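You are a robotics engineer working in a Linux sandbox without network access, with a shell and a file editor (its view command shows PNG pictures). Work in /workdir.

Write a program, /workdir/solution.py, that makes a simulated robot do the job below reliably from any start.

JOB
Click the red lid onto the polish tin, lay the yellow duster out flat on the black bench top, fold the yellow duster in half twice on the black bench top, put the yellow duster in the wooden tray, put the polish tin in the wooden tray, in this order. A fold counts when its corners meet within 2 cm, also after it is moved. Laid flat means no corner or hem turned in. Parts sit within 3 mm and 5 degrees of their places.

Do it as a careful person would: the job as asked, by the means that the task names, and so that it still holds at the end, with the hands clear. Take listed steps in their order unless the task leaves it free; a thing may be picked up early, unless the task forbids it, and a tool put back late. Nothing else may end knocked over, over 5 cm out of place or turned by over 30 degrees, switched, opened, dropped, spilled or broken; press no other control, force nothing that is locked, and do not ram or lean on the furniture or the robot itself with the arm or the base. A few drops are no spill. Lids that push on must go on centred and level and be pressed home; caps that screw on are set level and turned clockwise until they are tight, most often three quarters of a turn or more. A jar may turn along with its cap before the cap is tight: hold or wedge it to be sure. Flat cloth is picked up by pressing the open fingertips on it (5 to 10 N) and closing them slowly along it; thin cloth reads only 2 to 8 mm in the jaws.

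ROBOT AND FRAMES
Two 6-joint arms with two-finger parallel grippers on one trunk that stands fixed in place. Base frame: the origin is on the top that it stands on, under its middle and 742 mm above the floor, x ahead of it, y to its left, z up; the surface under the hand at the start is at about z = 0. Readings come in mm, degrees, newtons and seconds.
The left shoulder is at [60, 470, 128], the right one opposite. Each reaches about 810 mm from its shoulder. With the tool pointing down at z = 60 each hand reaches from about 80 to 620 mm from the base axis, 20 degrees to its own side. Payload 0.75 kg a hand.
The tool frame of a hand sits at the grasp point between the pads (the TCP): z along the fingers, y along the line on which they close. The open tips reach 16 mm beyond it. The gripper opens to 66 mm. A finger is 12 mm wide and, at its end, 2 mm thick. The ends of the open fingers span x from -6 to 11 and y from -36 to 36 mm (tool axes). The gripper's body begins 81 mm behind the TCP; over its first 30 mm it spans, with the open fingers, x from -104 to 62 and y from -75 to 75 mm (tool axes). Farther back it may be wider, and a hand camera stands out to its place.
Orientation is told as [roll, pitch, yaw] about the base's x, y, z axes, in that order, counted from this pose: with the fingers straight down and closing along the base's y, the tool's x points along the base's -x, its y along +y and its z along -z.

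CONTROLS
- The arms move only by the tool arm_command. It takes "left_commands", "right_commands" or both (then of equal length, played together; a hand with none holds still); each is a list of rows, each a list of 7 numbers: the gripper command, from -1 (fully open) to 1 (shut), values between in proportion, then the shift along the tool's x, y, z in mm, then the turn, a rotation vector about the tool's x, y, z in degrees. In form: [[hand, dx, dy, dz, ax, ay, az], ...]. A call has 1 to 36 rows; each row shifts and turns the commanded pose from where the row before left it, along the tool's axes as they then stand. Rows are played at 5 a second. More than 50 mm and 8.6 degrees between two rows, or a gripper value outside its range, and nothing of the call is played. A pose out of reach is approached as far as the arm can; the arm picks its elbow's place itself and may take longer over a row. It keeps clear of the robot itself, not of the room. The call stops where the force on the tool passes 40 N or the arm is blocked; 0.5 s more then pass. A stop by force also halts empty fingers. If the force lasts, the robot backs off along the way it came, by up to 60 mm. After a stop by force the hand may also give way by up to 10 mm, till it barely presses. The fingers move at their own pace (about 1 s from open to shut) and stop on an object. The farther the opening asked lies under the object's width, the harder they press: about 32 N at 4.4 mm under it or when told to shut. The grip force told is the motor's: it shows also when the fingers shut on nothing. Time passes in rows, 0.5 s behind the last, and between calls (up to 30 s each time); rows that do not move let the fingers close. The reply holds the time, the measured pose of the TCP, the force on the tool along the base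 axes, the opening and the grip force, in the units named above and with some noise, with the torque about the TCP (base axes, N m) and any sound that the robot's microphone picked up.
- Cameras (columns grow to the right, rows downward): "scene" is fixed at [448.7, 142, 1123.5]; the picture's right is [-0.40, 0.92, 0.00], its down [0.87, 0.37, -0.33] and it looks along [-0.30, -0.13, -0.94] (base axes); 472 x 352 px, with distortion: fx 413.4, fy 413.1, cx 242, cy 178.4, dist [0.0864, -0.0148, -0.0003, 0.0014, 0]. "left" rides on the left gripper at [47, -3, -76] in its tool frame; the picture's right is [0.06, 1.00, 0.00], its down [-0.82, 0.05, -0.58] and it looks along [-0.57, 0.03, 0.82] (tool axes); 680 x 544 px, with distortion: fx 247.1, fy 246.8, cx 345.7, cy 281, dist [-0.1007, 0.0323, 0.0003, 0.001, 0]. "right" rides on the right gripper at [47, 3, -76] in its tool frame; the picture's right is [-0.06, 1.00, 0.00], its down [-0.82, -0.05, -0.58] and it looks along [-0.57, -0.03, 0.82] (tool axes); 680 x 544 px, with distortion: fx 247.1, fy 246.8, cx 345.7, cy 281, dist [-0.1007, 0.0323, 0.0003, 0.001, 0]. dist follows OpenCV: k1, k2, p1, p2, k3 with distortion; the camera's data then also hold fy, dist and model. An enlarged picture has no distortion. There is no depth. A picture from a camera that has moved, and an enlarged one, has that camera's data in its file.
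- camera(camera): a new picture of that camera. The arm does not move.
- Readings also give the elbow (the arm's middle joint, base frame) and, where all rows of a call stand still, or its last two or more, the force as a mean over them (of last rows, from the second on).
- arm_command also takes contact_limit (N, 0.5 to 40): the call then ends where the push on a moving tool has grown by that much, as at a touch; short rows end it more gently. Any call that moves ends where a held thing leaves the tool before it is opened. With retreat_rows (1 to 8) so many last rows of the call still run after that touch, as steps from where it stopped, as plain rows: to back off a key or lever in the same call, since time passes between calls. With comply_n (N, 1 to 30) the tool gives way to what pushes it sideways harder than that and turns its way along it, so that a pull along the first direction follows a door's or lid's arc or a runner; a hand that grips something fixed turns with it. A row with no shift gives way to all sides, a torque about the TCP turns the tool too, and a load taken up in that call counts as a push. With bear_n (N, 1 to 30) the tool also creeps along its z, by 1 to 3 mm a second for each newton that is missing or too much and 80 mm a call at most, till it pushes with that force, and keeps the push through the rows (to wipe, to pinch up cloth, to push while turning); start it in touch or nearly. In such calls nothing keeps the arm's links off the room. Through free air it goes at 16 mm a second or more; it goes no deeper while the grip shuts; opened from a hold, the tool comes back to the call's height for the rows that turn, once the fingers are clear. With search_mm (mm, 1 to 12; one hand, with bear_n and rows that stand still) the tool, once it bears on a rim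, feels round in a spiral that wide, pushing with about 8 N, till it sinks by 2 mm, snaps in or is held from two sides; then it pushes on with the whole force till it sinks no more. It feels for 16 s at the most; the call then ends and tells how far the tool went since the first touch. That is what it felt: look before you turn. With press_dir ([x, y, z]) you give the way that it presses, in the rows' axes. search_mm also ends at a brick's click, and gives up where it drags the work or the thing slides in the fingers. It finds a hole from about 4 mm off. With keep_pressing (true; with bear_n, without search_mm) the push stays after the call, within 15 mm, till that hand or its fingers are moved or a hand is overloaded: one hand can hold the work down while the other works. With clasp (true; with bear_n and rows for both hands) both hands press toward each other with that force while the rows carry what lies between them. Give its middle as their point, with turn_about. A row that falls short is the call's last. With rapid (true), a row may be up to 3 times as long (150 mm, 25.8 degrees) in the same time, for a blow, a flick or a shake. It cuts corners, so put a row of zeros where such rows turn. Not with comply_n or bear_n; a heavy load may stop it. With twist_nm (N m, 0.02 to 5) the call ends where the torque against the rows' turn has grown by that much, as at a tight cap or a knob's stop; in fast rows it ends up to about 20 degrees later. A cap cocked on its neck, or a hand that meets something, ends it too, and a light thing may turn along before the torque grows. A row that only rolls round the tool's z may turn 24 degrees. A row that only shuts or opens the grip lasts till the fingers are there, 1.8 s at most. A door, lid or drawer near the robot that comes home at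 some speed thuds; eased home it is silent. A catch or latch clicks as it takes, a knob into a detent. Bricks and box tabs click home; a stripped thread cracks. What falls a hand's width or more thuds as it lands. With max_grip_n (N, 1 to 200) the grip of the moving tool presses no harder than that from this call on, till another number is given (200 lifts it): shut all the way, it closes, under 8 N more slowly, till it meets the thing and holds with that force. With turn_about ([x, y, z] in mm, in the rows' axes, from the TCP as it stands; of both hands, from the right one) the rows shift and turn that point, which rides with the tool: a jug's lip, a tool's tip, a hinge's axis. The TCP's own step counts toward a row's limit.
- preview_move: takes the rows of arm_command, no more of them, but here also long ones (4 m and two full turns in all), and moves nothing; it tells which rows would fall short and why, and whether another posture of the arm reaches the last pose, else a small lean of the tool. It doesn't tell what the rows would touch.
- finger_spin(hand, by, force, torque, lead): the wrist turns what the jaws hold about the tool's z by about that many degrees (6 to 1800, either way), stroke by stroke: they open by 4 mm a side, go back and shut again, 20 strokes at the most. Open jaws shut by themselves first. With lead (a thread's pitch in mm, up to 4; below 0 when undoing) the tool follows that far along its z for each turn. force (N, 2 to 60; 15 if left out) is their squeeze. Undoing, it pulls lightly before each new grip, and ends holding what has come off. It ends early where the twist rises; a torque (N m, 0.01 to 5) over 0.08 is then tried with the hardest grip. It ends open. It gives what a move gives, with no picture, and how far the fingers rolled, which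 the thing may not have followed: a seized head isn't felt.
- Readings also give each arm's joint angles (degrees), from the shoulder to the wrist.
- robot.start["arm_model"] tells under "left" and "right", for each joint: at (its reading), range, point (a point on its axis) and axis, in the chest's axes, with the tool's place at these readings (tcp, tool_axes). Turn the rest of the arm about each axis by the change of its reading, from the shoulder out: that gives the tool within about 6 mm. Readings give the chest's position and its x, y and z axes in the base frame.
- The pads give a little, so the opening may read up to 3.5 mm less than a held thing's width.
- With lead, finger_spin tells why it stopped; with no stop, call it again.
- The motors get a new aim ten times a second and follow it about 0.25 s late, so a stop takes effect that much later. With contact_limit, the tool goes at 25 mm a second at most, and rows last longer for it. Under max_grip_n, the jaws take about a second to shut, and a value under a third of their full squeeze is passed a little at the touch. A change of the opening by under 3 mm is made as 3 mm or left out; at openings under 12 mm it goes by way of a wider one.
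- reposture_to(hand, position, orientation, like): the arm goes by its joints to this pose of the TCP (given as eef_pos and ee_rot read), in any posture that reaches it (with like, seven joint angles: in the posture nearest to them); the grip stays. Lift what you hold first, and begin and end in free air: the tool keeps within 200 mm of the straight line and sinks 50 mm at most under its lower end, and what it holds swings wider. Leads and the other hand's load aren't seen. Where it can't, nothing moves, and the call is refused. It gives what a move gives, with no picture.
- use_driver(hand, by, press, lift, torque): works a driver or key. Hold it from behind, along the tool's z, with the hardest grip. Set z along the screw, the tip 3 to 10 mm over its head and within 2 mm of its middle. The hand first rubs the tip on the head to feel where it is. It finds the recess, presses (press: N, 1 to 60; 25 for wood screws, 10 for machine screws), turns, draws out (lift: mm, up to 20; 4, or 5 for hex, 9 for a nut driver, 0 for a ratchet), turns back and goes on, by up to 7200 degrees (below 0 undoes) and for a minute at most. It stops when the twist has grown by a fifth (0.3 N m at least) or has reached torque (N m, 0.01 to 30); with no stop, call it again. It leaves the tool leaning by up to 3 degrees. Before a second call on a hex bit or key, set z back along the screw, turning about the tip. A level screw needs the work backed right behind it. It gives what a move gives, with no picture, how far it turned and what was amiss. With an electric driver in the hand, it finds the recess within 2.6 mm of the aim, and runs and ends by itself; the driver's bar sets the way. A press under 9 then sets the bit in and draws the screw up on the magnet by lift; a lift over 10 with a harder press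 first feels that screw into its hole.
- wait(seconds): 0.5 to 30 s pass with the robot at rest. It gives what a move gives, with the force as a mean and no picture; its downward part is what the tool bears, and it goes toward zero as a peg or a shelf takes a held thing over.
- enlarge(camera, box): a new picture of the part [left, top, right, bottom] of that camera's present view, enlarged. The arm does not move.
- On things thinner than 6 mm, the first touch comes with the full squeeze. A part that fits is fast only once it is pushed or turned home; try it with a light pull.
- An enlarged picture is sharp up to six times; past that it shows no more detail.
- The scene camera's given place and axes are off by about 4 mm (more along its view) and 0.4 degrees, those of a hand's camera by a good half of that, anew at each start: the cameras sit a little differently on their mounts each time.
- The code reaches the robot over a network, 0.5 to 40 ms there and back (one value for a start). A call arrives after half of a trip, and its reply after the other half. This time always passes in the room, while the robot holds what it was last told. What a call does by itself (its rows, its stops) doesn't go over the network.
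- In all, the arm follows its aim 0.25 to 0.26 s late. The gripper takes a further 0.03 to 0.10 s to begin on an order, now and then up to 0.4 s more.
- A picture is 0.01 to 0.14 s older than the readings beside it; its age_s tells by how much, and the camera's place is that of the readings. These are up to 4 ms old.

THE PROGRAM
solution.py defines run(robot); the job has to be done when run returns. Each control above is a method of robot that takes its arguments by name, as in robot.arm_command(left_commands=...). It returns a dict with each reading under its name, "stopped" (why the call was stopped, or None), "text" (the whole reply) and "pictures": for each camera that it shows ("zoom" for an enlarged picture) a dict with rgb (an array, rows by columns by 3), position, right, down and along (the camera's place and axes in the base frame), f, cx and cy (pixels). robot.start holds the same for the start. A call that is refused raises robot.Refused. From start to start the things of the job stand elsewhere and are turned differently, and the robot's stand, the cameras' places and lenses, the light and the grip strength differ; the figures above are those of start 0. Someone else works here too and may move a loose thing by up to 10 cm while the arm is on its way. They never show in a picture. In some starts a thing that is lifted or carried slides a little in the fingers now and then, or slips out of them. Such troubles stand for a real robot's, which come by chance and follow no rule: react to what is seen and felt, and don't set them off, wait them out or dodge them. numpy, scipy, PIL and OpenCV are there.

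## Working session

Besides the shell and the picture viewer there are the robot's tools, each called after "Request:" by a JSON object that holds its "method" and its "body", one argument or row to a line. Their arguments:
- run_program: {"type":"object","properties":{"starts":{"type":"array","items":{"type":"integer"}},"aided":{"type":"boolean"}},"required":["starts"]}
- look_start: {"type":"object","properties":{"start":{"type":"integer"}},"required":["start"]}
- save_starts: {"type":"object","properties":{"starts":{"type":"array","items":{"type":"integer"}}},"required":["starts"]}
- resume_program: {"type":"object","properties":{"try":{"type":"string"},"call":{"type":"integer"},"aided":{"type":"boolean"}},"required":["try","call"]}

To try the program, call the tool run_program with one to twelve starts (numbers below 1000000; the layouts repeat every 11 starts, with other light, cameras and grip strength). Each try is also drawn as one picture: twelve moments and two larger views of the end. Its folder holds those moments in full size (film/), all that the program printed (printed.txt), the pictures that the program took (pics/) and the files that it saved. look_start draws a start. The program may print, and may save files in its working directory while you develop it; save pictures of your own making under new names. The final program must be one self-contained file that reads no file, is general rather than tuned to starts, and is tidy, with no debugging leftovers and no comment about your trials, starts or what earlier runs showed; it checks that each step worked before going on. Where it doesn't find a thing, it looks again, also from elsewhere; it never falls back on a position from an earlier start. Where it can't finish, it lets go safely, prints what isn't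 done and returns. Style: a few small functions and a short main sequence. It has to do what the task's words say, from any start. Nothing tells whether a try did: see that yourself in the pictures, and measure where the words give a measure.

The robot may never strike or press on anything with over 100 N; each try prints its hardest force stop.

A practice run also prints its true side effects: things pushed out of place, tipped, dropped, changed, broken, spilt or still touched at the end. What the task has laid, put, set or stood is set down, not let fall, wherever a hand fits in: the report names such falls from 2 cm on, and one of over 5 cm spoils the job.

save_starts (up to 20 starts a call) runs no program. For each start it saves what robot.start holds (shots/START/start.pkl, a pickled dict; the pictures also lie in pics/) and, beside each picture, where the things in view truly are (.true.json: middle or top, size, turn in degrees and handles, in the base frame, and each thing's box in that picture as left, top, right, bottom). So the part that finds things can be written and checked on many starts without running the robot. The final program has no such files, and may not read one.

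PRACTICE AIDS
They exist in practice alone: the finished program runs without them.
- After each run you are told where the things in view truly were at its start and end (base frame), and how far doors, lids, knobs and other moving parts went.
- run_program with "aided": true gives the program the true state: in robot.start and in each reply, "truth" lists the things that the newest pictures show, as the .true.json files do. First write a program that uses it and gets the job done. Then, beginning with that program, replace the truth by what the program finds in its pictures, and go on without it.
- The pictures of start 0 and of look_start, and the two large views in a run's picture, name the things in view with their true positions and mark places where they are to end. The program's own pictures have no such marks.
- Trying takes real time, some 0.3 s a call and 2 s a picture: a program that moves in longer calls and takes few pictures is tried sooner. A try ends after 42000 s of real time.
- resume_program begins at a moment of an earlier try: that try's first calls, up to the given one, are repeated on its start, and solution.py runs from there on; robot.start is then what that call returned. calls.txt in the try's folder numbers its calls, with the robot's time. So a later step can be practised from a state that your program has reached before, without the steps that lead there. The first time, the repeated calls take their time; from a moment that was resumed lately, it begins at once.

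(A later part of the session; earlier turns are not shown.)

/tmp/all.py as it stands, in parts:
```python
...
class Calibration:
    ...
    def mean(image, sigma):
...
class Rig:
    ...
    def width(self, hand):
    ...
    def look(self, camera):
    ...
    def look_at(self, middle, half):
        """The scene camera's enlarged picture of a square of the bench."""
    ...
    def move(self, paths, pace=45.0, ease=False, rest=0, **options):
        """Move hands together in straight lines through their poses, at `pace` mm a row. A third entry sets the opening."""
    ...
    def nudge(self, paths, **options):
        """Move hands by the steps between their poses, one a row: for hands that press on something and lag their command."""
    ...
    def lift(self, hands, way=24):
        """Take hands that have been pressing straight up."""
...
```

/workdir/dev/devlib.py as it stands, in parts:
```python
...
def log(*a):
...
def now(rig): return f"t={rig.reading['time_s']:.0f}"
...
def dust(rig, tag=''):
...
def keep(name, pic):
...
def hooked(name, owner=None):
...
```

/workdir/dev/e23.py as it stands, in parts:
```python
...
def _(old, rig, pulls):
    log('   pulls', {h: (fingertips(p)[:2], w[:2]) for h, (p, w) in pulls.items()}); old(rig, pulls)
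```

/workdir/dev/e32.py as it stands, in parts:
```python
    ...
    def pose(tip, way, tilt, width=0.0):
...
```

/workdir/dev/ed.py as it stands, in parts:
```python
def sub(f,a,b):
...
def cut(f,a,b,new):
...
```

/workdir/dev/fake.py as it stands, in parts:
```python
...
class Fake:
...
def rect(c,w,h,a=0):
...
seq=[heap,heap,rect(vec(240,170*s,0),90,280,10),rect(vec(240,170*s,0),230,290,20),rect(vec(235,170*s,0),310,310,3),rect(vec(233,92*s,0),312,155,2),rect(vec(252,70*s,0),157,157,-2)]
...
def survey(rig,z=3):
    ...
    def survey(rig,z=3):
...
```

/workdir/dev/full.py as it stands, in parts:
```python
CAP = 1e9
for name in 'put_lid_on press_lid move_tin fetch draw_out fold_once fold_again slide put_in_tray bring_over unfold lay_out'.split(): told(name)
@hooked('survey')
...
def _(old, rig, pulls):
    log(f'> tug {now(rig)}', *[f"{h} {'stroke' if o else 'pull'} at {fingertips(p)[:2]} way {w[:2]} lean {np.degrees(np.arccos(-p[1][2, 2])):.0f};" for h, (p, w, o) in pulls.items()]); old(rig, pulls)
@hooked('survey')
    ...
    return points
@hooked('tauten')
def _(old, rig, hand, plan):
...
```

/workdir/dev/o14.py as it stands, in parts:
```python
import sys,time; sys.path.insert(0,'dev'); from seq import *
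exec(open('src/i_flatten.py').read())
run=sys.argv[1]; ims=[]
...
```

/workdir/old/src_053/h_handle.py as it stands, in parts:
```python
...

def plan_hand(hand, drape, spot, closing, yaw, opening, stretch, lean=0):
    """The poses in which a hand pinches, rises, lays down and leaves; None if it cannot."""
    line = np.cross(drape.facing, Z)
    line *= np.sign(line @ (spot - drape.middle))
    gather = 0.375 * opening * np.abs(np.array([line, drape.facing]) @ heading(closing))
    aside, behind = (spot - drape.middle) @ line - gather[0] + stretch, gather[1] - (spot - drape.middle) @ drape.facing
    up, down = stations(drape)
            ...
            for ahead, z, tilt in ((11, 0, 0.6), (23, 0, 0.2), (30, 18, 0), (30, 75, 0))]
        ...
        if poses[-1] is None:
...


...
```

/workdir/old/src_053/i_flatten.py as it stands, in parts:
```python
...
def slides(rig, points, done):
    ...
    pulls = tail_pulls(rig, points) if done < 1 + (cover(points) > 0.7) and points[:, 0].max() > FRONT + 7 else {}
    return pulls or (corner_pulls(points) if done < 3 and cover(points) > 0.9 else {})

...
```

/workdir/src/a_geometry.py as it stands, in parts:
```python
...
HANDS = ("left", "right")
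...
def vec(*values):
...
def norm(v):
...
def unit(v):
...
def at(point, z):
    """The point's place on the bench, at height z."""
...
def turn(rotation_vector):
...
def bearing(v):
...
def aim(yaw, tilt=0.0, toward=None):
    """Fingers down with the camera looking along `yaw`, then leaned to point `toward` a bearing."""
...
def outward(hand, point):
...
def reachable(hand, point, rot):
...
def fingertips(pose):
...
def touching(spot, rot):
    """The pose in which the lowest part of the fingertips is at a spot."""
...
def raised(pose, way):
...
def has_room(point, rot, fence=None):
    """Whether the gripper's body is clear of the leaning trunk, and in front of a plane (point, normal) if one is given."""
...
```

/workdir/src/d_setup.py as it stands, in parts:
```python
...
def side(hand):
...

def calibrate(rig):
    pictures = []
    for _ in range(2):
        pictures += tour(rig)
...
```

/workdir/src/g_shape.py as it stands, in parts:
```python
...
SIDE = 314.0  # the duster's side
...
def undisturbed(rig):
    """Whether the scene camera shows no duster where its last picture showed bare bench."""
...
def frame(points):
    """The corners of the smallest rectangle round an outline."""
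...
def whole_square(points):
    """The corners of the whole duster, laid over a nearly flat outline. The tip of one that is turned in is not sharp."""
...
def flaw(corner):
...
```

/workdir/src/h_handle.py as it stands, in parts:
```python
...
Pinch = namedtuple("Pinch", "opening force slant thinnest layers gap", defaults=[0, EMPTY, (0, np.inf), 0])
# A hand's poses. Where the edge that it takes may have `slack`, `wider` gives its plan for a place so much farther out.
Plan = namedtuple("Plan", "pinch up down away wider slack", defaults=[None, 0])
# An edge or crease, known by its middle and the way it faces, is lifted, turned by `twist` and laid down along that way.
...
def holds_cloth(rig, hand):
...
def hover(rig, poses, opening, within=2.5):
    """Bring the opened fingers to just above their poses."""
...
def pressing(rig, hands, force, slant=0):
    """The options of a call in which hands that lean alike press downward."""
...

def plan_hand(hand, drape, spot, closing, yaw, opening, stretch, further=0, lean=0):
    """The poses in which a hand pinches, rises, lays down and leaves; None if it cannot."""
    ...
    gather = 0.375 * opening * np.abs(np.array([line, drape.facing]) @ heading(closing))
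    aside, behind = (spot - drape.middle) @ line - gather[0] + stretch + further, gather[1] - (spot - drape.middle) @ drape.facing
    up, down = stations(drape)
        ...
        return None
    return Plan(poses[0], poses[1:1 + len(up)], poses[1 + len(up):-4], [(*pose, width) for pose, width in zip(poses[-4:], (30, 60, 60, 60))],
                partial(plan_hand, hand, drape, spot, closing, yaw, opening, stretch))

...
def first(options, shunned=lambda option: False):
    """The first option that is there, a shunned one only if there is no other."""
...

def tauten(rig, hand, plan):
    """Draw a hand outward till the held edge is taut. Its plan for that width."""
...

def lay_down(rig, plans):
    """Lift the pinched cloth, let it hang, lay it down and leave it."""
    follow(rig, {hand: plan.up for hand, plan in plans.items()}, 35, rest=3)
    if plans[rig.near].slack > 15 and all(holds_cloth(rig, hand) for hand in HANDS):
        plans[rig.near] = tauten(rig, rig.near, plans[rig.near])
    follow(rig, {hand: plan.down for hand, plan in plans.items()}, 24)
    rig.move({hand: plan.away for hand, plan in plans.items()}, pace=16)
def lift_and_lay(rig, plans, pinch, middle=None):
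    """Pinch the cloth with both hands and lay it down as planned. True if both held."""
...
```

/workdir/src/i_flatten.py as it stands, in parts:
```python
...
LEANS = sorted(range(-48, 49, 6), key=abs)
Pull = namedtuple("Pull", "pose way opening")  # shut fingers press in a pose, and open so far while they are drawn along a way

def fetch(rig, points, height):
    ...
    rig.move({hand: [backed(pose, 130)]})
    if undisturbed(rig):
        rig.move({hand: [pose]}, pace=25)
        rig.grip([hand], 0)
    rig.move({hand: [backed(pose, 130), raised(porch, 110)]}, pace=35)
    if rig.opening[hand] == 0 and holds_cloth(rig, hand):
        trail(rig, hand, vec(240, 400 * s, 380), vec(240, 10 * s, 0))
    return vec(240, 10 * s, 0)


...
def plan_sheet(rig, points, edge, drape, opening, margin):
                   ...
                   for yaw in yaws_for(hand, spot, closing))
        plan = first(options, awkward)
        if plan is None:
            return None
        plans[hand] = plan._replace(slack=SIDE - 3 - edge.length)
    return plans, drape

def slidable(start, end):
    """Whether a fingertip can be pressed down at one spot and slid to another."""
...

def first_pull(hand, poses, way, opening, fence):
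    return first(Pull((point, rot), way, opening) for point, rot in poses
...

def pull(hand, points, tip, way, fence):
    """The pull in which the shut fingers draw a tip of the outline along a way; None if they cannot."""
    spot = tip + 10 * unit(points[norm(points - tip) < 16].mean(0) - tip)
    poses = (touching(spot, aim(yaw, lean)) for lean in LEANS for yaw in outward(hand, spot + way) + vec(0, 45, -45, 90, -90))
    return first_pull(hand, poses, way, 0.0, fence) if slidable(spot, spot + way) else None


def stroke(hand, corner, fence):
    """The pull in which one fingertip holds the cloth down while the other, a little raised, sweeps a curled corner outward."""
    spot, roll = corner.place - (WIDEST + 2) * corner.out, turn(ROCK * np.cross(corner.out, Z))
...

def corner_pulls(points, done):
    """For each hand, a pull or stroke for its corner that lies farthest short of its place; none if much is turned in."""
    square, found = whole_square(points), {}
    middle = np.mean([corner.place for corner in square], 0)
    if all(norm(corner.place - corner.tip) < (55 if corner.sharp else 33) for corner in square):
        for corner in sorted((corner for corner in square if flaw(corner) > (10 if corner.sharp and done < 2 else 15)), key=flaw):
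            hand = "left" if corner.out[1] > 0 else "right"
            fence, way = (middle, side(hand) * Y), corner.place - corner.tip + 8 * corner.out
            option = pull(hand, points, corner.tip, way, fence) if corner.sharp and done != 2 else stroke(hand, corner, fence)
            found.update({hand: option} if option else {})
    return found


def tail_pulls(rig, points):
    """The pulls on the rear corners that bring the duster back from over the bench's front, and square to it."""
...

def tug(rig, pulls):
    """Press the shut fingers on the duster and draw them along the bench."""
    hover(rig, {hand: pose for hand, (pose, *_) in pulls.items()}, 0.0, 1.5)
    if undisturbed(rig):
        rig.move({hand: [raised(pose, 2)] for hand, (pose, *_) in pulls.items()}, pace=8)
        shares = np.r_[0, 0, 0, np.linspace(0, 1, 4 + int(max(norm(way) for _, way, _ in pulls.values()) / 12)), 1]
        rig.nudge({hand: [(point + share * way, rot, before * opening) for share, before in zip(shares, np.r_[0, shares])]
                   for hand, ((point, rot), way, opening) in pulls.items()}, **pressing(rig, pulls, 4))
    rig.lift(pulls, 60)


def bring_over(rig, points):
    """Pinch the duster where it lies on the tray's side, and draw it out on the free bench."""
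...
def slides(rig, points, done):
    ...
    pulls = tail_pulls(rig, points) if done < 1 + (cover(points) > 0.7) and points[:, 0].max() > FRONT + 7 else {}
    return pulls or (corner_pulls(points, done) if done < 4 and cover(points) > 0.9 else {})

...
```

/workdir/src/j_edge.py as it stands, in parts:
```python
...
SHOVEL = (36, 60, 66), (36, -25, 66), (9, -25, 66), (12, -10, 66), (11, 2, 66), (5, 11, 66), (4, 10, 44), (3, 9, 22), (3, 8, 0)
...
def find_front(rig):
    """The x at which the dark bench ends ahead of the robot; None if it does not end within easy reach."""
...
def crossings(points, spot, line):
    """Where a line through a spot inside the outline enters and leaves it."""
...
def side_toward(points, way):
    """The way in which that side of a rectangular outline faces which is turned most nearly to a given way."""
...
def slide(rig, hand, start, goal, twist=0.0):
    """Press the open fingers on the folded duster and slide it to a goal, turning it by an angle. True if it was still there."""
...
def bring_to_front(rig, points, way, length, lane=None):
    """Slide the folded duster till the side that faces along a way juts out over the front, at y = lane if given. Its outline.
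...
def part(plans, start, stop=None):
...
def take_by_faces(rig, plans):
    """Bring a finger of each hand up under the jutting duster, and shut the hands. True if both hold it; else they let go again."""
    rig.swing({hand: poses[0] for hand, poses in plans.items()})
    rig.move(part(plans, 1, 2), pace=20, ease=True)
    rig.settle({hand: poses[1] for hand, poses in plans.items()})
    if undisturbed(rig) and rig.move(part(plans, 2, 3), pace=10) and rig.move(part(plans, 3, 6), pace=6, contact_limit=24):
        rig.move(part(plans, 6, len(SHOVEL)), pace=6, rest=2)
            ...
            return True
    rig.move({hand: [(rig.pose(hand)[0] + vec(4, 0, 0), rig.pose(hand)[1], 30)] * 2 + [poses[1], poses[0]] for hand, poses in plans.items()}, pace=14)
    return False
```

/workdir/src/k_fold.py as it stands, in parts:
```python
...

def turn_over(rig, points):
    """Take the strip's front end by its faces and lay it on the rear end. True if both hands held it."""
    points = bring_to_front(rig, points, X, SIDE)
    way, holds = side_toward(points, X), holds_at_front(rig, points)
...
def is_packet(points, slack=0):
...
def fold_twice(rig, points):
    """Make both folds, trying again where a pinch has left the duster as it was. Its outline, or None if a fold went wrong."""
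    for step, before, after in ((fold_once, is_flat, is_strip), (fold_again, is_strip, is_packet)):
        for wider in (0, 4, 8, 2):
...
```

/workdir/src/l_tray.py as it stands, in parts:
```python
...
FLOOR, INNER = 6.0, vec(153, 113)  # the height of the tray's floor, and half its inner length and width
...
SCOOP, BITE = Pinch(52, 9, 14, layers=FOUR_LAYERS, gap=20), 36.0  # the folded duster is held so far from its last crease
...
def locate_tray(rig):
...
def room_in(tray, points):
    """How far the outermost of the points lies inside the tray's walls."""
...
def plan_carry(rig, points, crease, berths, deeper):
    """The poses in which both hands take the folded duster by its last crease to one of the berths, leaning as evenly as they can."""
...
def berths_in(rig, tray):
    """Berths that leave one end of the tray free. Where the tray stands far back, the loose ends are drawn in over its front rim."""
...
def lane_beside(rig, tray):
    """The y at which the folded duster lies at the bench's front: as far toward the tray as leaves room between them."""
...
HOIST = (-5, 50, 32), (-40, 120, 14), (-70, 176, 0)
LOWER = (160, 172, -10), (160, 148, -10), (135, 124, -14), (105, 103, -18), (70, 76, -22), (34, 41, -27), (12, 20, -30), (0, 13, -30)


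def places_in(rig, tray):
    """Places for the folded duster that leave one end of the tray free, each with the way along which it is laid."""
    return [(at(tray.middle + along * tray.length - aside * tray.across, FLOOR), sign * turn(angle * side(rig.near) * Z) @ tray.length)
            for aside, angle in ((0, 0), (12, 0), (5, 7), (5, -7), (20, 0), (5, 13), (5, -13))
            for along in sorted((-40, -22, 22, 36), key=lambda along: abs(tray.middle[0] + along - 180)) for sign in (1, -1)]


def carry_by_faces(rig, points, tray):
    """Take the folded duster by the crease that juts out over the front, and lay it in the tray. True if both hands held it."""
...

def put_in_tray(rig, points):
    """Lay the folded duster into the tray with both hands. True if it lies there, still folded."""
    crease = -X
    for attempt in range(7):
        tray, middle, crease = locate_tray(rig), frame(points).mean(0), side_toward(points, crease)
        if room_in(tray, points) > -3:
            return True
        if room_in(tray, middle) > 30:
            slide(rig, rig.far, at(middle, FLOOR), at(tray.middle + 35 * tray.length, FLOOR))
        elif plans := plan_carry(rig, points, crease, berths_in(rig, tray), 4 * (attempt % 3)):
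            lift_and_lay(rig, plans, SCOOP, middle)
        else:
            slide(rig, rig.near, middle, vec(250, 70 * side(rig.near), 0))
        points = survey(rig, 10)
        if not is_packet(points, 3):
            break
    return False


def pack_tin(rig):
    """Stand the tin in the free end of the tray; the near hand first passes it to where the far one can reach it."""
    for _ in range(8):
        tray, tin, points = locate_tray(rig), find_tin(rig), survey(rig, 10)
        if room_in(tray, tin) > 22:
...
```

View /workdir/v/a.png

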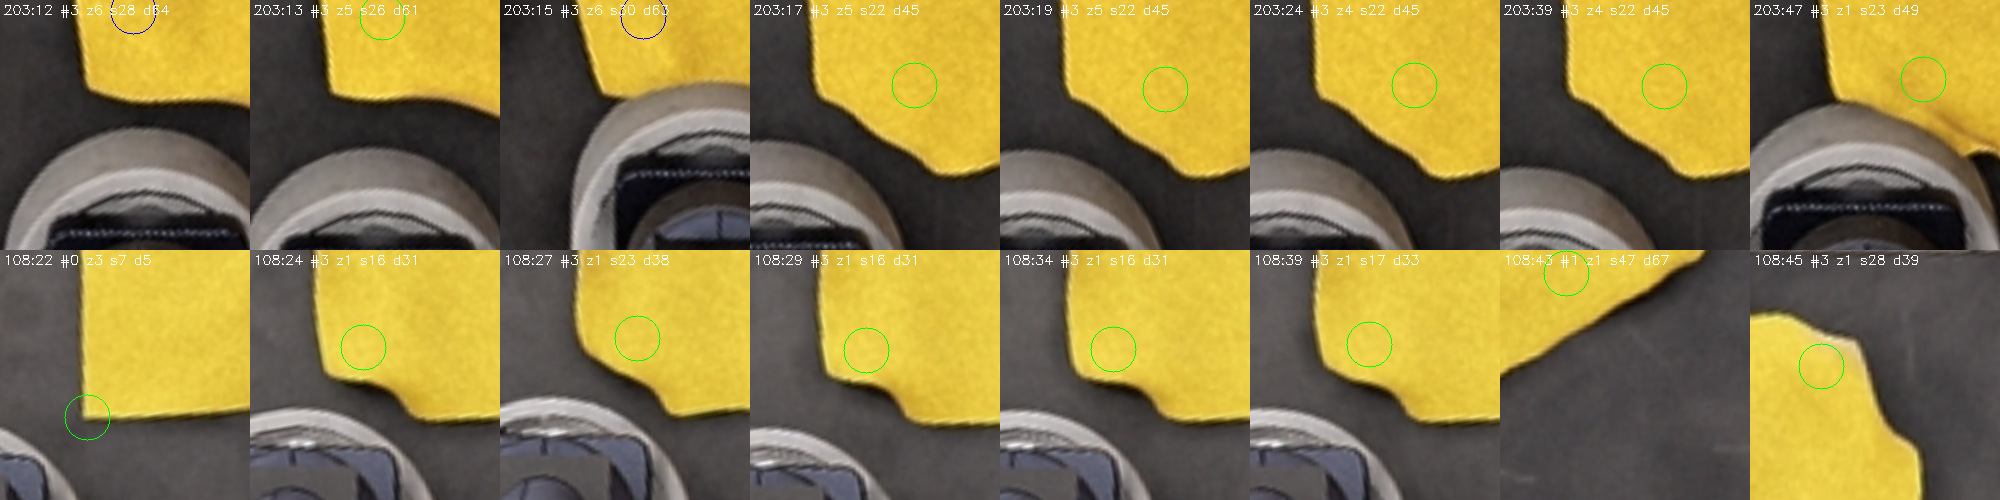

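```bash
cd /workdir && cp -r src old/src_059 && cat > /tmp/p1.py <<'E'
import sys; sys.path.insert(0,'dev')
from ed import *
sub('src/d_setup.py','''    calibrate(rig)
''','''    calibrate(rig)
    rig.front = find_front(rig)
''')
# second fold
sub('src/k_fold.py','def turn_over(rig, points):','def turn_over(rig, points, _):')
sub('src/k_fold.py','(fold_again, is_strip, is_packet))','(turn_over if rig.front else fold_again, is_strip, is_packet))')
sub('src/k_fold.py','trying again where a pinch has left','trying again where the hands have left')
# a failed take: keep farther off the bench's front next time
sub('src/j_edge.py','''for hand, poses in plans.items()}, pace=14)
    return False''','''for hand, poses in plans.items()}, pace=14)
    rig.front = min(rig.front + 3, (find_front(rig) or rig.front) + 6)
    return False''')
# tray
sub('src/l_tray.py','''LOWER = (160, 172, -10), (160, 148, -10), (135, 124, -14), (105, 103, -18), (70, 76, -22), (34, 41, -27), (12, 20, -30), (0, 13, -30)''',
'''LOWER = (160, 172, -10), (160, 148, -10), (135, 124, -13), (105, 103, -16), (70, 76, -18), (34, 41, -20), (12, 20, -20), (0, 13, -20)''')
cut('src/l_tray.py','def places_in','def carry_by_faces','''def places_in(rig, tray):
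    """Places for the folded duster that leave one end of the tray free and the hands clear of the other, each with the way it is laid."""
    ways = sorted(product((-38, -22, 22, 34), (1, -1)), key=lambda way: abs(tray.middle[0] + way[0] - 180) + 50 * (way[0] * way[1] > 30) - 8 * way[1])
    return [(at(tray.middle + along * tray.length - aside * tray.across, FLOOR), sign * turn(angle * side(rig.near) * Z) @ tray.length)
            for aside, angle in ((0, 0), (12, 0), (5, 7), (5, -7), (20, 0), (5, 13), (5, -13)) for along, sign in ways]


''')
cut('src/l_tray.py','def put_in_tray','def pack_tin','''def put_in_tray(rig, points):
    """Lay the folded duster into the tray with both hands. True if it lies there, still folded."""
    crease = side_toward(points, X if rig.front else -X)
    length = norm(np.subtract(*crossings(points, frame(points).mean(0), crease)))
    for attempt in range(7):
        tray, middle, crease = locate_tray(rig), frame(points).mean(0), side_toward(points, crease)
        if room_in(tray, points) > -3:
            return True
        if room_in(tray, middle) > 30:
            slide(rig, rig.far, at(middle, FLOOR), at(tray.middle + 22 * tray.length, FLOOR))
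        elif rig.front:
            carry_by_faces(rig, bring_to_front(rig, points, crease, length, lane_beside(rig, tray)), locate_tray(rig))
        elif plans := plan_carry(rig, points, crease, berths_in(rig, tray), 4 * (attempt % 3)):
            lift_and_lay(rig, plans, SCOOP, middle)
        else:
            slide(rig, rig.near, middle, vec(250, 70 * side(rig.near), 0))
        points = survey(rig, 10)
        if not is_packet(points, 6):
            break
    return False


''')
# no tautening
cut('src/h_handle.py','def tauten','def lay_down','')
sub('src/h_handle.py','''    if plans[rig.near].slack > 15 and all(holds_cloth(rig, hand) for hand in HANDS):
        plans[rig.near] = tauten(rig, rig.near, plans[rig.near])
''','')
sub('src/h_handle.py','''# A hand's poses. Where the edge that it takes may have `slack`, `wider` gives its plan for a place so much farther out.
Plan = namedtuple("Plan", "pinch up down away wider slack", defaults=[None, 0])''','''Plan = namedtuple("Plan", "pinch up down away")  # a hand's poses''')
sub('src/h_handle.py','opening, stretch, further=0, lean=0):','opening, stretch, lean=0):')
sub('src/h_handle.py','+ stretch + further,','+ stretch,')
sub('src/h_handle.py','''(30, 60, 60, 60))],
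                partial(plan_hand, hand, drape, spot, closing, yaw, opening, stretch))''','''(30, 60, 60, 60))])''')
sub('src/i_flatten.py','''        plan = first(options, awkward)
        if plan is None:
            return None
        plans[hand] = plan._replace(slack=SIDE - 3 - edge.length)
''','''        plans[hand] = first(options, awkward)
        if plans[hand] is None:
            return None
''')
E
python3 /tmp/p1.py; grep -n "partial" src/*.py; sed -n 1,30p src/a_geometry.py; cat dev/fake.py | head -80
```

```text
src/a_geometry.py:7:from functools import partial
"""Close the polish tin, lay the duster out, fold it twice and put both in the tray.

Lengths are in mm, angles in degrees and places in the base frame, with the bench top at z = 0.
A pose is a pair (point, rotation matrix) of a hand's tool.
"""
from collections import namedtuple
from functools import partial
from itertools import count, permutations, product

import cv2
import numpy as np
from scipy.ndimage import gaussian_filter1d, maximum_filter1d
from scipy.optimize import least_squares
from scipy.spatial.transform import Rotation

HANDS = ("left", "right")
SHOULDER = {"left": np.array([60.0, 470, 128]), "right": np.array([60.0, -470, 128])}
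UPPER_ARM, FOREARM, TOOL = np.array([60.0, 0, 300]), np.array([0.0, 0, 300]), 200.0
JOINT_LOW, JOINT_HIGH = (-165, -95, 36, -165, -95, -160), (165, 66, 168, 165, 118, 160)
X, Y, Z = np.eye(3)
FINGERS_DOWN = np.diag([-1.0, 1, -1])
FLANGE = np.array([[0.0, 0, 1], [0, 1, 0], [-1, 0, 0]])
TIP = 16.0  # the fingertips reach this far beyond the tool point
WIDEST = 66.0
BODY = np.array([(x, y, z) for x in (-104, -62, -20, 20, 62) for y in (-75, -38, 0, 38, 75) for z in (-81, -130)], float)


class Trouble(Exception):
    """A step cannot be finished."""

"""dry run: an ideal arm without physics, to catch coding errors and poses out of reach"""
import pickle, sys, os, runpy, numpy as np, json, glob
os.makedirs('/tmp/dry_start%s'%sys.argv[1],exist_ok=True); os.chdir('/tmp/dry_start%s'%sys.argv[1]); open('log.txt','w')
S=runpy.run_path('/workdir/solution.py'); G=S['run'].__globals__; globals().update({k:v for k,v in G.items() if not k.startswith('__')})
class Fake:
    class Refused(Exception): pass
    def __init__(s,n):
        s.start=pickle.load(open(f'/workdir/shots/{n}/start.pkl','rb')); s.T=json.load(open(f'/workdir/shots/{n}/pics/000_scene.true.json'))['things']
        s.r=dict(s.start); s.r.update(text='heard: snap',stopped=None); s.P={h:(vec(*s.r[h+'_eef_pos']),Rotation.from_euler('xyz',s.r[h+'_ee_rot'],degrees=True).as_matrix()@FINGERS_DOWN) for h in HANDS}; s.q={h:inverse(h,*s.P[h]) for h in HANDS}; s.n=0; s.thick=55
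    def arm_command(s,rapid=False,**k):
        s.n+=1; json.dumps(k)
        for h in HANDS:
            rows=k.get(h+'_commands')
            if not rows: continue
            assert len(rows)<=36; p,R=s.P[h]; assert not (rapid and 'bear_n' in k)
            for r in rows:
                assert norm(vec(*r[1:4]))<=(150 if rapid else 50) and norm(vec(*r[4:]))<=(25.8 if rapid else 8.6),r
                p=p+R@r[1:4]; R=R@turn(r[4:]); q=inverse(h,p,R,s.q[h][3])
                if np.any(q<vec(-174,-104,16,-174,-104,-174)) or np.any(q>vec(172,70,170,172,125,172)) or np.abs(q-s.q[h]).max()>35: print('call',s.n,'t',round(s.r['time_s'],1),h,'LIMIT',p,q,s.q[h])
                if not has_room(p,R): print('t',round(s.r['time_s'],1),h,'TRUNK',p)
                s.q[h]=q
            s.P[h]=p,R; n=len(rows); m=-1 if h=='left' else 1
            s.r.update({h+'_eef_pos':p.tolist(),h+'_ee_rot':Rotation.from_matrix(R@FINGERS_DOWN).as_euler('xyz',degrees=True).tolist(),h+'_joint angles':[m*q[0],q[1],0,q[2],m*q[3],q[4],m*q[5]],h+'_gripper_width':max(s.thick,33*(1-rows[-1][0]))})
        s.r['time_s']+=n*0.2+0.5; return dict(s.r)
    def camera(s,camera): return dict(s.r)
    def wait(s,seconds): s.r['time_s']+=seconds; return dict(s.r)
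    def enlarge(s,camera,box): return {'pictures':{'zoom':s.start['pictures'][camera]}}
f=Fake(int(sys.argv[1])); where={t['name']:vec(*t.get('centre',t.get('top',[0,0,0]))) for t in f.T}; s=1 if int(sys.argv[1])%11==7 else -1
G['calibrate']=lambda rig:None; Rig.PLAY=np.zeros(6)
G['undisturbed']=lambda *a:True
G['find_round']=lambda pic,thing,*a,**k:(at(where.get('polish tin lid' if thing.name=='red lid' else 'polish tin',vec(300,300*s,0)),thing.top),thing.radius)
G['lid_in_hand']=lambda rig,hand,pic,held:held
old_down=G['set_down']
def set_down(rig,hand,spot,h): old_down(rig,hand,spot,h); where['polish tin']=spot
G['set_down']=set_down
old_pack=G['pack_tin']
def rect(c,w,h,a=0):
    Q=[c+turn(a*Z)@vec(i*w/2,j*h/2,0) for i,j in((1,1),(-1,1),(-1,-1),(1,-1))]
    return evened(np.concatenate([np.linspace(Q[k-1],Q[k],120,endpoint=False) for k in range(4)]))
heap=rect(at(where['yellow duster'],0),110,200); tray=G['locate_tray'](type('R',(Rig,),{'near':'left' if s>0 else 'right'})(Fake(int(sys.argv[1]))))
seq=[heap,heap,rect(vec(240,170*s,0),90,280,10),rect(vec(240,170*s,0),230,290,20),rect(vec(235,170*s,0),310,310,3),rect(vec(233,92*s,0),312,155,2),rect(vec(252,70*s,0),157,157,-2)]
seq+=[rect(tray.middle+35*tray.length,157,157,bearing(tray.length))]+[rect(tray.middle+78*tray.length-37*tray.across,150,150,bearing(tray.length))]*7
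if os.environ.get('SEQ'): seq=eval(os.environ['SEQ'])+[seq[-1]]*9; f.thick=3
def survey(rig,z=3):
    park(rig,rest=2); f.thick=3 if len(seq)>7 else 55; log('survey',now(rig),len(seq)); return seq.pop(0)
G['survey']=survey
if len(sys.argv)>2:
    rng=np.random.default_rng(1)
    seq=[pickle.load(open(x,'rb'))[0] for d in sys.argv[2:] for x in sorted(glob.glob('/workdir/runs/'+d+'/t_*lie.pkl'))]
    def survey(rig,z=3):
        park(rig,rest=2); f.thick=rng.choice([3,3,3,3,3,1.2,6.5]); log('survey',now(rig),len(seq)); G['PATIENCE']=G['CAP']=1e9
        if not seq: raise Trouble('end of replay')
        return seq.pop(0).copy()
    G['survey']=survey
G['run'](f); print('time',round(f.r['time_s']),'calls',f.n,'left',len(seq))
```

```bash
cd /workdir && cat > /tmp/p2.py <<'E'
import sys; sys.path.insert(0,'dev')
from ed import *
sub('src/a_geometry.py','from functools import partial\n','')
cut('src/j_edge.py','    if undisturbed(rig) and rig.move(part(plans, 2, 3)','    rig.move({hand: [(rig.pose(hand)[0] + vec(4','''    if undisturbed(rig):
        if rig.move(part(plans, 2, 3), pace=10) and rig.move(part(plans, 3, 6), pace=6, contact_limit=24):
            rig.move(part(plans, 6, len(SHOVEL)), pace=6, rest=2)
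            if all(holds_cloth(rig, hand) for hand in HANDS):
                return True
        else:
            rig.front += 3
''')
sub('src/j_edge.py','''    rig.front = min(rig.front + 3, (find_front(rig) or rig.front) + 6)
''','')
sub('src/j_edge.py','''and shut the hands. True if both hold it; else they let go again."""''','''and shut the hands. True if both hold it; else they let go again.

    A finger that is stopped on its way has met the bench, whose front is then taken to be farther out.
    """''')
sub('src/k_fold.py','def turn_over(rig, points, _):','def turn_over(rig, points, wider):')
sub('src/k_fold.py','bring_to_front(rig, points, X, SIDE)','bring_to_front(rig, points, X, SIDE - wider / 2)')
cut('src/i_flatten.py','def stroke','def corner_pulls','')
cut('src/i_flatten.py','def corner_pulls','def tail_pulls','''def corner_pulls(points, done):
    """For each hand, a pull on its corner that lies farthest short of its place; none if much is turned in."""
    square, found = whole_square(points), {}
    middle = np.mean([corner.place for corner in square], 0)
    if all(norm(corner.place - corner.tip) < (55 if corner.sharp else 33) for corner in square):
        for corner in sorted((corner for corner in square if corner.sharp and flaw(corner) > (10 if done < 2 else 15)), key=flaw):
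            hand = "left" if corner.out[1] > 0 else "right"
            option = pull(hand, points, corner.tip, corner.place - corner.tip + 8 * corner.out, (middle, side(hand) * Y))
            found.update({hand: option} if option else {})
    return found


''')
cut('src/i_flatten.py','def first_pull','def corner_pulls','''def pull(hand, points, tip, way, fence):
    """The pull in which the shut fingers draw a tip of the outline along a way; None if they cannot."""
    spot = tip + 10 * unit(points[norm(points - tip) < 16].mean(0) - tip)
    poses = (touching(spot, aim(yaw, lean)) for lean in LEANS for yaw in outward(hand, spot + way) + vec(0, 45, -45, 90, -90))
    return first(Pull((point, rot), way) for point, rot in poses if slidable(spot, spot + way)
                 and all(has_room(p, rot, fence) and reachable(hand, p, rot) for p in (point, point + way, point - 60 * rot[:, 2])))


''')
sub('src/i_flatten.py','''Pull = namedtuple("Pull", "pose way opening")  # shut fingers press in a pose, and open so far while they are drawn along a way''','''Pull = namedtuple("Pull", "pose way")  # shut fingers press in a pose and are drawn along a way''')
cut('src/i_flatten.py','def tug','def bring_over','''def tug(rig, pulls):
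    """Press the shut fingers on the duster and draw them along the bench."""
    hover(rig, {hand: pose for hand, (pose, _) in pulls.items()}, 0.0, 1.5)
    if undisturbed(rig):
        rig.move({hand: [raised(pose, 2)] for hand, (pose, _) in pulls.items()}, pace=8)
        shares = np.r_[0, 0, 0, np.linspace(0, 1, 4 + int(max(norm(way) for _, way in pulls.values()) / 12)), 1]
        rig.nudge({hand: [(point + share * way, rot) for share in shares] for hand, ((point, rot), way) in pulls.items()}, **pressing(rig, pulls, 4))
    rig.lift(pulls, 60)


''')
sub('src/i_flatten.py','if done < 4 and cover','if done < 3 and cover')
cut('dev/full.py',"@hooked('tauten')",'zzzz','') if False else None
s=open('dev/full.py').read(); s=s[:s.index("@hooked('tauten')")]
s=s.replace('''{'stroke' if o else 'pull'} at''','pull at').replace('(p, w, o) in','(p, w) in').replace('fold_once fold_again slide','fold_once fold_again turn_over carry_by_faces take_by_faces slide')
s+='''@hooked('find_front')
def _(old, rig):
    out = old(rig); log('   front', out); return out
@hooked('plan_courses')
def _(old, courses, k):
    out = old(courses, k)
    if out: log('   plan', {h: (c[0].tilt, c[-5].tilt, [round(np.degrees(np.arcsin(abs(out[h][i][1][:, 2] @ np.cross(c[i].way, Z))))) for i in (0, -1)], c[4].tip, c[-5].tip, round(bearing(c[-1].way))) for h, c in courses.items()})
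    return out
S = dict(k=0)
@hooked('part')
def _(old, plans, start, stop=None):
    S['k'] = (start, stop) if not isinstance(plans['left'][0], Station) else 0; return old(plans, start, stop)
@hooked('move', Rig)
def _(old, rig, paths, *a, **k):
    tag, S['k'] = S['k'], 0; out = old(rig, paths, *a, **k)
    names = {(6, 9): 'shut', (9, -3): 'down', (13, -3): 'down'}
    if tag in names:
        goal = [np.round(fingertips(p[-1][:2]), 1).tolist() for p in (paths[h] for h in HANDS)]
        if 'truth' in rig.reading: keep(f'{N[0]:02d}{names[tag]}', rig.look_at(at(rig.pose('left')[0] + rig.pose('right')[0], 0) / 2, 170)); rig.look('scene')
        dust(rig, f"{names[tag]} {now(rig)} goal {goal} tips {[np.round(fingertips(rig.pose(h)), 1).tolist() for h in HANDS]} w={[rig.width(h) for h in HANDS]}")
    return out
'''
open('dev/full.py','w').write(s)
s=open('dev/fake.py').read()
s=s.replace("G['undisturbed']=lambda *a:True","G['undisturbed']=lambda *a:True\nG['find_front']=lambda rig:None if s>0 else 407.")
s=s.replace("seq+=[rect(tray.middle+35*tray.length,157,157,bearing(tray.length))]","if s<0: seq=seq[:-1]+[rect(vec(274,92*s,0),312,155,0),rect(vec(196,92*s,0),157,157,-2),rect(vec(352,G['lane_beside'](type('R',(),{'front':407.,'far':'left'}),tray),0),157,157,0)]\nseq+=[rect(tray.middle+35*tray.length,157,157,bearing(tray.length))]")
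open('dev/fake.py','w').write(s)
E
python3 /tmp/p2.py; ./build.sh dev/full.py && for n in 11 12 13 14 15 16 17 18 19 20 21; do echo "== $n"; python3 dev/fake.py $n 2>&1 | tail -5 | cut -c1-200; grep -h "plan\|^< carry\|^< turn" /tmp/dry_start$n/log.txt | cut -c1-230; done
```

```text
== 11
time 253 calls 140 left 4
   plan {'left': (45, -12, [45, 33], array([418. , -32.5,   2. ]), array([155.8, -32.5,  27. ]), 0), 'right': (45, -12, [23, 23], array([ 418. , -146.5,    2. ]), array([ 155.8, -146.5,   27. ]), 0)}
< turn_over True
   plan {'left': (45, -20, [23, 23], array([418. ,  90.5,   2. ]), array([219.6, 299.4,  26. ]), -174), 'right': (45, -20, [39, 39], array([418. , -25.5,   2. ]), array([231.7, 184.1,  26. ]), -174)}
< carry_by_faces True
== 12
time 253 calls 140 left 4
   plan {'left': (45, -12, [45, 33], array([418. , -32.5,   2. ]), array([155.8, -32.5,  27. ]), 0), 'right': (45, -12, [23, 23], array([ 418. , -146.5,    2. ]), array([ 155.8, -146.5,   27. ]), 0)}
< turn_over True
   plan {'left': (45, -20, [23, 21], array([418. ,  90.5,   2. ]), array([203.3, 297.7,  26. ]), -174), 'right': (45, -20, [37, 37], array([418. , -25.5,   2. ]), array([215.4, 182.3,  26. ]), -174)}
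< carry_by_faces True
== 13
time 256 calls 140 left 4
   plan {'left': (45, -12, [45, 33], array([418. , -32.5,   2. ]), array([155.8, -32.5,  27. ]), 0), 'right': (45, -12, [23, 23], array([ 418. , -146.5,    2. ]), array([ 155.8, -146.5,   27. ]), 0)}
< turn_over True
   plan {'left': (45, -20, [29, 27], array([418. ,  55.5,   2. ]), array([238.2, 280.4,  26. ]), 176), 'right': (45, -20, [29, 29], array([418. , -60.5,   2. ]), array([230.1, 164.7,  26. ]), 176)}
< carry_by_faces True
== 14
t 207.2 right TRUNK [ 63.9 125.6 190.5]
t 207.2 right TRUNK [ 41.1 138.9 190.7]
t 207.2 right TRUNK [ 18.4 152.3 190.8]
time 257 calls 140 left 4
   plan {'left': (45, -12, [45, 33], array([418. , -32.5,   2. ]), array([155.8, -32.5,  27. ]), 0), 'right': (45, -12, [23, 23], array([ 418. , -146.5,    2. ]), array([ 155.8, -146.5,   27. ]), 0)}
< turn_over True
   plan {'left': (45, -20, [23, 21], array([418. ,  90.5,   2. ]), array([159.1, 266.5,  26. ]), 171), 'right': (45, -20, [35, 35], array([418. , -25.5,   2. ]), array([141. , 151.9,  26. ]), 171)}
< carry_by_faces True
== 15
time 255 calls 140 left 4
   plan {'left': (45, -12, [45, 33], array([418. , -32.5,   2. ]), array([155.8, -32.5,  27. ]), 0), 'right': (45, -12, [23, 23], array([ 418. , -146.5,    2. ]), array([ 155.8, -146.5,   27. ]), 0)}
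< turn_over True
   plan {'left': (45, -20, [37, 37], array([418. ,  10.5,   2. ]), array([226.2, 233.5,  26. ]), 176), 'right': (45, -20, [21, 21], array([ 418. , -105.5,    2. ]), array([218.1, 117.8,  26. ]), 176)}
< carry_by_faces True
== 16
time 239 calls 129 left 4
   plan {'left': (45, -12, [45, 33], array([418. , -32.5,   2. ]), array([155.8, -32.5,  27. ]), 0), 'right': (45, -12, [23, 23], array([ 418. , -146.5,    2. ]), array([ 155.8, -146.5,   27. ]), 0)}
< turn_over True
   plan {'left': (45, -20, [23, 21], array([418. ,  90.5,   2. ]), array([208.2, 307.4,  26. ]), -169), 'right': (45, -20, [47, 47], array([418. , -25.5,   2. ]), array([230.3, 193.5,  26. ]), -169)}
< carry_by_faces True
== 17
t 207.6 right TRUNK [ 47.5 134.  190.9]
t 207.6 right TRUNK [ 23.4 148.1 191.1]
time 257 calls 140 left 4
   plan {'left': (45, -12, [45, 33], array([418. , -32.5,   2. ]), array([155.8, -32.5,  27. ]), 0), 'right': (45, -12, [23, 23], array([ 418. , -146.5,    2. ]), array([ 155.8, -146.5,   27. ]), 0)}
< turn_over True
   plan {'left': (45, -20, [23, 21], array([418. ,  90.5,   2. ]), array([155.2, 273.7,  26. ]), 175), 'right': (45, -20, [35, 33], array([418. , -25.5,   2. ]), array([145.1, 158.1,  26. ]), 175)}
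< carry_by_faces True
== 18
time 245 calls 140 left 4
== 19
time 253 calls 140 left 4
   plan {'left': (45, -12, [45, 33], array([418. , -32.5,   2. ]), array([155.8, -32.5,  27. ]), 0), 'right': (45, -12, [23, 23], array([ 418. , -146.5,    2. ]), array([ 155.8, -146.5,   27. ]), 0)}
< turn_over True
   plan {'left': (45, -20, [27, 25], array([418. ,  70.5,   2. ]), array([201.6, 283.4,  26. ]), -176), 'right': (45, -20, [31, 31], array([418. , -45.5,   2. ]), array([209.7, 167.7,  26. ]), -176)}
< carry_by_faces True
== 20
    f=Fake(int(sys.argv[1])); where={t['name']:vec(*t.get('centre',t.get('top',[0,0,0]))) for t in f.T}; s=1 if int(sys.argv[1])%11==7 else -1
  File "/workdir/dev/fake.py", line 8, in __init__
    s.start=pickle.load(open(f'/workdir/shots/{n}/start.pkl','rb')); s.T=json.load(open(f'/workdir/shots/{n}/pics/000_scene.true.json'))['things']
                        ~~~~^^^^^^^^^^^^^^^^^^^^^^^^^^^^^^^^^^^^^^
FileNotFoundError: [Errno 2] No such file or directory: '/workdir/shots/20/start.pkl'
== 21
    f=Fake(int(sys.argv[1])); where={t['name']:vec(*t.get('centre',t.get('top',[0,0,0]))) for t in f.T}; s=1 if int(sys.argv[1])%11==7 else -1
  File "/workdir/dev/fake.py", line 8, in __init__
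    s.start=pickle.load(open(f'/workdir/shots/{n}/start.pkl','rb')); s.T=json.load(open(f'/workdir/shots/{n}/pics/000_scene.true.json'))['things']
                        ~~~~^^^^^^^^^^^^^^^^^^^^^^^^^^^^^^^^^^^^^^
FileNotFoundError: [Errno 2] No such file or directory: '/workdir/shots/21/start.pkl'
```

```bash
cd /workdir && sed -n 30,242p src/a_geometry.py; ls shots | tr '\n' ' '
```

```text
# ---------------------------------------------------------------- geometry

def vec(*values):
    return np.array(values, float)


def norm(v):
    return np.linalg.norm(v, axis=-1)


def unit(v):
    return v / norm(v)[..., None]


def at(point, z):
    """The point's place on the bench, at height z."""
    return vec(point[0], point[1], z)


def turn(rotation_vector):
    return cv2.Rodrigues(np.radians(np.asarray(rotation_vector, float)))[0]


def turn_between(a, b):
    """Rotation vector from orientation a to b, in the axes of a."""
    return Rotation.from_matrix(a.T @ b).as_rotvec(degrees=True)


def bearing(v):
    return np.degrees(np.arctan2(v[1], v[0]))


def heading(angle):
    return turn(angle * Z) @ X


def wrap(angle):
    return (angle + 180) % 360 - 180


def aim(yaw, tilt=0.0, toward=None):
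    """Fingers down with the camera looking along `yaw`, then leaned to point `toward` a bearing."""
    toward = yaw if toward is None else toward
    return turn(-tilt * heading(toward + 90)) @ turn(yaw * Z) @ FINGERS_DOWN


def outward(hand, point):
    return bearing(at(point, 0) - SHOULDER[hand])


def other(hand):
    return "left" if hand == "right" else "right"


def forward(hand, q):
    """Tool pose for the six joint angles."""
    waist = turn(q[0] * Z)
    fore = waist @ turn((q[1] + q[2]) * Y)
    wrist = SHOULDER[hand] + waist @ turn(q[1] * Y) @ UPPER_ARM + fore @ FOREARM
    rot = fore @ turn(-90 * Y) @ turn(q[3] * X) @ turn(q[4] * Y) @ turn(q[5] * X) @ FLANGE
    return wrist + TOOL * rot[:, 2], rot


def inverse(hand, point, rot, roll=0.0):
    """Joint angles for a tool pose, in the wrist posture whose forearm roll is nearest to `roll`."""
    wrist = point - TOOL * rot[:, 2] - SHOULDER[hand]
    reach, upper, lower = norm(wrist[:2]), norm(UPPER_ARM), norm(FOREARM)
    spread = (upper ** 2 + wrist @ wrist - lower ** 2) / (2 * upper * norm(wrist))
    lean = np.arctan2(reach, wrist[2]) - np.arccos(np.clip(spread, -1, 1))
    fore = np.degrees(np.arctan2(reach - upper * np.sin(lean), wrist[2] - upper * np.cos(lean)))
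    shoulder = np.degrees(lean - np.arctan2(UPPER_ARM[0], UPPER_ARM[2]))
    w = (turn(bearing(wrist) * Z) @ turn((fore - 90) * Y)).T @ rot @ FLANGE.T
    a, c = np.degrees(np.arctan2(w[1, 0], -w[2, 0])), np.degrees(np.arctan2(w[0, 1], w[0, 2]))
    b = np.degrees(np.arccos(np.clip(w[0, 0], -1, 1)))
    if abs(wrap(a - roll)) > 90:
        a, b, c = wrap(a + 180), -b, wrap(c + 180)
    return vec(bearing(wrist), shoulder, fore - shoulder, a, b, c)


def reachable(hand, point, rot):
    q = inverse(hand, point, rot)
    return bool(np.all(q > JOINT_LOW) and np.all(q < JOINT_HIGH))


def fingertips(pose):
    return pose[0] + TIP * pose[1][:, 2]


def tipped(tip, rot):
    return tip - TIP * rot[:, 2], rot


def touching(spot, rot):
    """The pose in which the lowest part of the fingertips is at a spot."""
    lean = at(rot[:, 2], 0)
    return tipped(spot + 18 * lean + 12 * norm(lean) * Z, rot)


def backed(pose, way):
    return pose[0] - way * pose[1][:, 2], pose[1]


def raised(pose, way):
    return pose[0] + way * Z, pose[1]


def has_room(point, rot, fence=None):
    """Whether the gripper's body is clear of the leaning trunk, and in front of a plane (point, normal) if one is given."""
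    body = point + BODY @ rot.T
    clear = norm(body[:, :2] + np.outer(0.24 * (body[:, 2] - 50), X[:2])).min() > 42
    return clear and (fence is None or ((body - fence[0]) @ fence[1]).min() > 5)


def reaching(hand, spot, yaw, towards=(), leans=range(0, 80, 4), fence=None, tilt=np.zeros(3)):
    """The pose that touches a spot, leaned toward one of the bearings no more than the arm needs; None if there is none."""
    for lean in leans:
        for toward in (towards or [outward(hand, spot)])[:None if lean else 1]:
            pose = touching(spot, turn(tilt) @ aim(yaw, lean, toward))
            if has_room(*pose, fence) and reachable(hand, *pose):
                return pose
    return None


# ---------------------------------------------------------------- pictures

def lens(picture):
    matrix = np.array([[picture["f"], 0, picture["cx"]], [0, picture.get("fy", picture["f"]), picture["cy"]], [0, 0, 1]])
    return matrix, np.asarray(picture.get("dist", np.zeros(5)), float)


def camera_axes(picture):
    return np.column_stack([picture["right"], picture["down"], picture["along"]])


def placed(picture, position, axes):
    return {**picture, "position": position, "right": axes[:, 0], "down": axes[:, 1], "along": axes[:, 2]}


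def project(picture, points):
    """Pixels of points; those beside or behind the camera fall far outside the picture."""
    local = (np.reshape(points, (-1, 3)) - picture["position"]) @ camera_axes(picture)
    matrix, (k1, k2, p1, p2, k3) = lens(picture)
    ahead = local[:, 2] > 0.4 * norm(local)
    x, y = (local[:, :2] / np.where(ahead, local[:, 2], 1)[:, None]).T
    r2 = x * x + y * y
    k = 1 + r2 * (k1 + r2 * (k2 + r2 * k3))
    bent = np.column_stack([x * k + 2 * p1 * x * y + p2 * (r2 + 2 * x * x), y * k + p1 * (r2 + 2 * y * y) + 2 * p2 * x * y])
    return np.where(ahead[:, None], bent * matrix.diagonal()[:2] + matrix[:2, 2], -1e4)


def rays(picture, pixels):
    pixels = np.reshape(pixels, (-1, 1, 2)).astype(float)
    flat = cv2.undistortPointsIter(pixels, *lens(picture), None, None, (3, 40, 1e-6))[:, 0]
    return unit(np.column_stack([flat, np.ones(len(flat))]) @ camera_axes(picture).T)


def on_level(picture, pixels, z=0.0):
    """Where the pixels' rays meet the level plane at height z."""
    ways = rays(picture, pixels)
    return picture["position"] + ways * ((z - picture["position"][2]) / np.minimum(ways[:, 2:], -1e-3))


class Map:
    """A square grid on the bench, into which pictures are drawn as seen from straight above."""

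    def __init__(self, middle, half, step):
        self.origin, self.step = np.asarray(middle[:2]) - half, step
        self.size = int(2 * half / step)
        self.places = self.place(np.stack(np.meshgrid(range(self.size), range(self.size)), -1))

    def place(self, cells, z=0.0):
        flat = self.origin + np.asarray(cells, float) * self.step
        return np.concatenate([flat, np.full_like(flat[..., :1], z)], -1)

    def cell(self, points):
        return (np.asarray(points)[..., :2] - self.origin) / self.step

    def draw(self, picture, *layers, z=0.0):
        pixels = project(picture, self.places + z * Z).reshape(self.size, self.size, 2).astype(np.float32)
        return [cv2.remap(layer, pixels, None, cv2.INTER_LINEAR) for layer in layers]


def blur(image, sigma):
    return cv2.GaussianBlur(np.asarray(image, np.float32), (0, 0), sigma)


def disc(radius):
    return cv2.getStructuringElement(cv2.MORPH_ELLIPSE, (2 * int(radius) + 1,) * 2)


def patches(mask, least=1):
    """The connected parts of a mask with at least so many pixels, the largest first."""
    total, labels, stats, _ = cv2.connectedComponentsWithStats(mask.astype(np.uint8))
    return [labels == i for i in sorted(range(1, total), key=lambda i: -stats[i, 4]) if stats[i, 4] >= least]


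def outline(mask):
    contours = cv2.findContours(mask.astype(np.uint8), cv2.RETR_EXTERNAL, cv2.CHAIN_APPROX_NONE)[0]
    return max(contours, key=len)[:, 0].astype(float)


def past_fingers(picture):
    """Mask of the pixels that the open fingers leave free; all of them for the scene camera."""
    height, width = picture["rgb"].shape[:2]
    if picture["camera"] == "scene":
        return np.ones((height, width), np.uint8)
    rim = [(-1.8, -1.6), (1.8, -1.6), (1.8, -0.12), (1.1, -0.1), (0.3, -0.31), (0.24, -0.08), (0.55, 0.82), (0.68, 1.3),
           (-0.68, 1.3), (-0.57, 0.82), (-0.24, -0.08), (-0.29, -0.31), (-1.15, -0.14), (-1.8, -0.15)]
    matrix = lens(picture)[0]
    return cv2.fillPoly(np.zeros((height, width), np.uint8), [np.int32(rim * matrix.diagonal()[:2] + matrix[:2, 2])], 1)

0 1 10 11 12 13 14 15 16 17 18 19 2 3 4 5 6 7 8 9 
```

```bash
cd /workdir && sed -i "s/print('t',round(s.r\['time_s'\],1),h,'TRUNK',p)/print('t',round(s.r['time_s'],1),h,'TRUNK',p,round(min(norm(b[:2]+0.24*(b[2]-50)*X[:2]) for b in p+BODY@R.T)))/" dev/fake.py; for n in 14 17 9 10; do echo "== $n"; python3 dev/fake.py $n 2>&1 | tail -5 | cut -c1-200; grep -h "plan\|^< carry\|^< turn" /tmp/dry_start$n/log.txt | cut -c1-230; done; python3 dev/fake.py 16 054_start210 054_start105 054_start212| tail -4
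```

```text
== 14
t 207.2 right TRUNK [ 63.9 125.6 190.5] 38
t 207.2 right TRUNK [ 41.1 138.9 190.7] 27
t 207.2 right TRUNK [ 18.4 152.3 190.8] 38
time 257 calls 140 left 4
   plan {'left': (45, -12, [45, 33], array([418. , -32.5,   2. ]), array([155.8, -32.5,  27. ]), 0), 'right': (45, -12, [23, 23], array([ 418. , -146.5,    2. ]), array([ 155.8, -146.5,   27. ]), 0)}
< turn_over True
   plan {'left': (45, -20, [23, 21], array([418. ,  90.5,   2. ]), array([159.1, 266.5,  26. ]), 171), 'right': (45, -20, [35, 35], array([418. , -25.5,   2. ]), array([141. , 151.9,  26. ]), 171)}
< carry_by_faces True
== 17
t 207.6 right TRUNK [ 47.5 134.  190.9] 34
t 207.6 right TRUNK [ 23.4 148.1 191.1] 31
time 257 calls 140 left 4
   plan {'left': (45, -12, [45, 33], array([418. , -32.5,   2. ]), array([155.8, -32.5,  27. ]), 0), 'right': (45, -12, [23, 23], array([ 418. , -146.5,    2. ]), array([ 155.8, -146.5,   27. ]), 0)}
< turn_over True
   plan {'left': (45, -20, [23, 21], array([418. ,  90.5,   2. ]), array([155.2, 273.7,  26. ]), 175), 'right': (45, -20, [35, 33], array([418. , -25.5,   2. ]), array([145.1, 158.1,  26. ]), 175)}
< carry_by_faces True
== 9
time 254 calls 140 left 4
   plan {'left': (45, -12, [45, 33], array([418. , -32.5,   2. ]), array([155.8, -32.5,  27. ]), 0), 'right': (45, -12, [23, 23], array([ 418. , -146.5,    2. ]), array([ 155.8, -146.5,   27. ]), 0)}
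< turn_over True
   plan {'left': (45, -20, [25, 25], array([418. ,  80.5,   2. ]), array([214.5, 287.5,  26. ]), -166), 'right': (45, -20, [45, 45], array([418. , -35.5,   2. ]), array([242.6, 174.9,  26. ]), -166)}
< carry_by_faces True
== 10
time 255 calls 140 left 4
   plan {'left': (45, -12, [45, 33], array([418. , -32.5,   2. ]), array([155.8, -32.5,  27. ]), 0), 'right': (45, -12, [23, 23], array([ 418. , -146.5,    2. ]), array([ 155.8, -146.5,   27. ]), 0)}
< turn_over True
   plan {'left': (45, -20, [23, 15], array([418. ,  90.5,   2. ]), array([193.5, 323.6,  26. ]), -172), 'right': (45, -20, [45, 45], array([418. , -25.5,   2. ]), array([209.6, 208.7,  26. ]), -172)}
< carry_by_faces True
t 1122.1 left TRUNK [108.1 -29.5  19. ] 42
t 1122.1 left TRUNK [108.1 -29.5  19. ] 42
Stopped, as the folded duster is out of reach: the duster is not folded and in the tray; the tin is not in the tray
time 1204 calls 621 left 61
```

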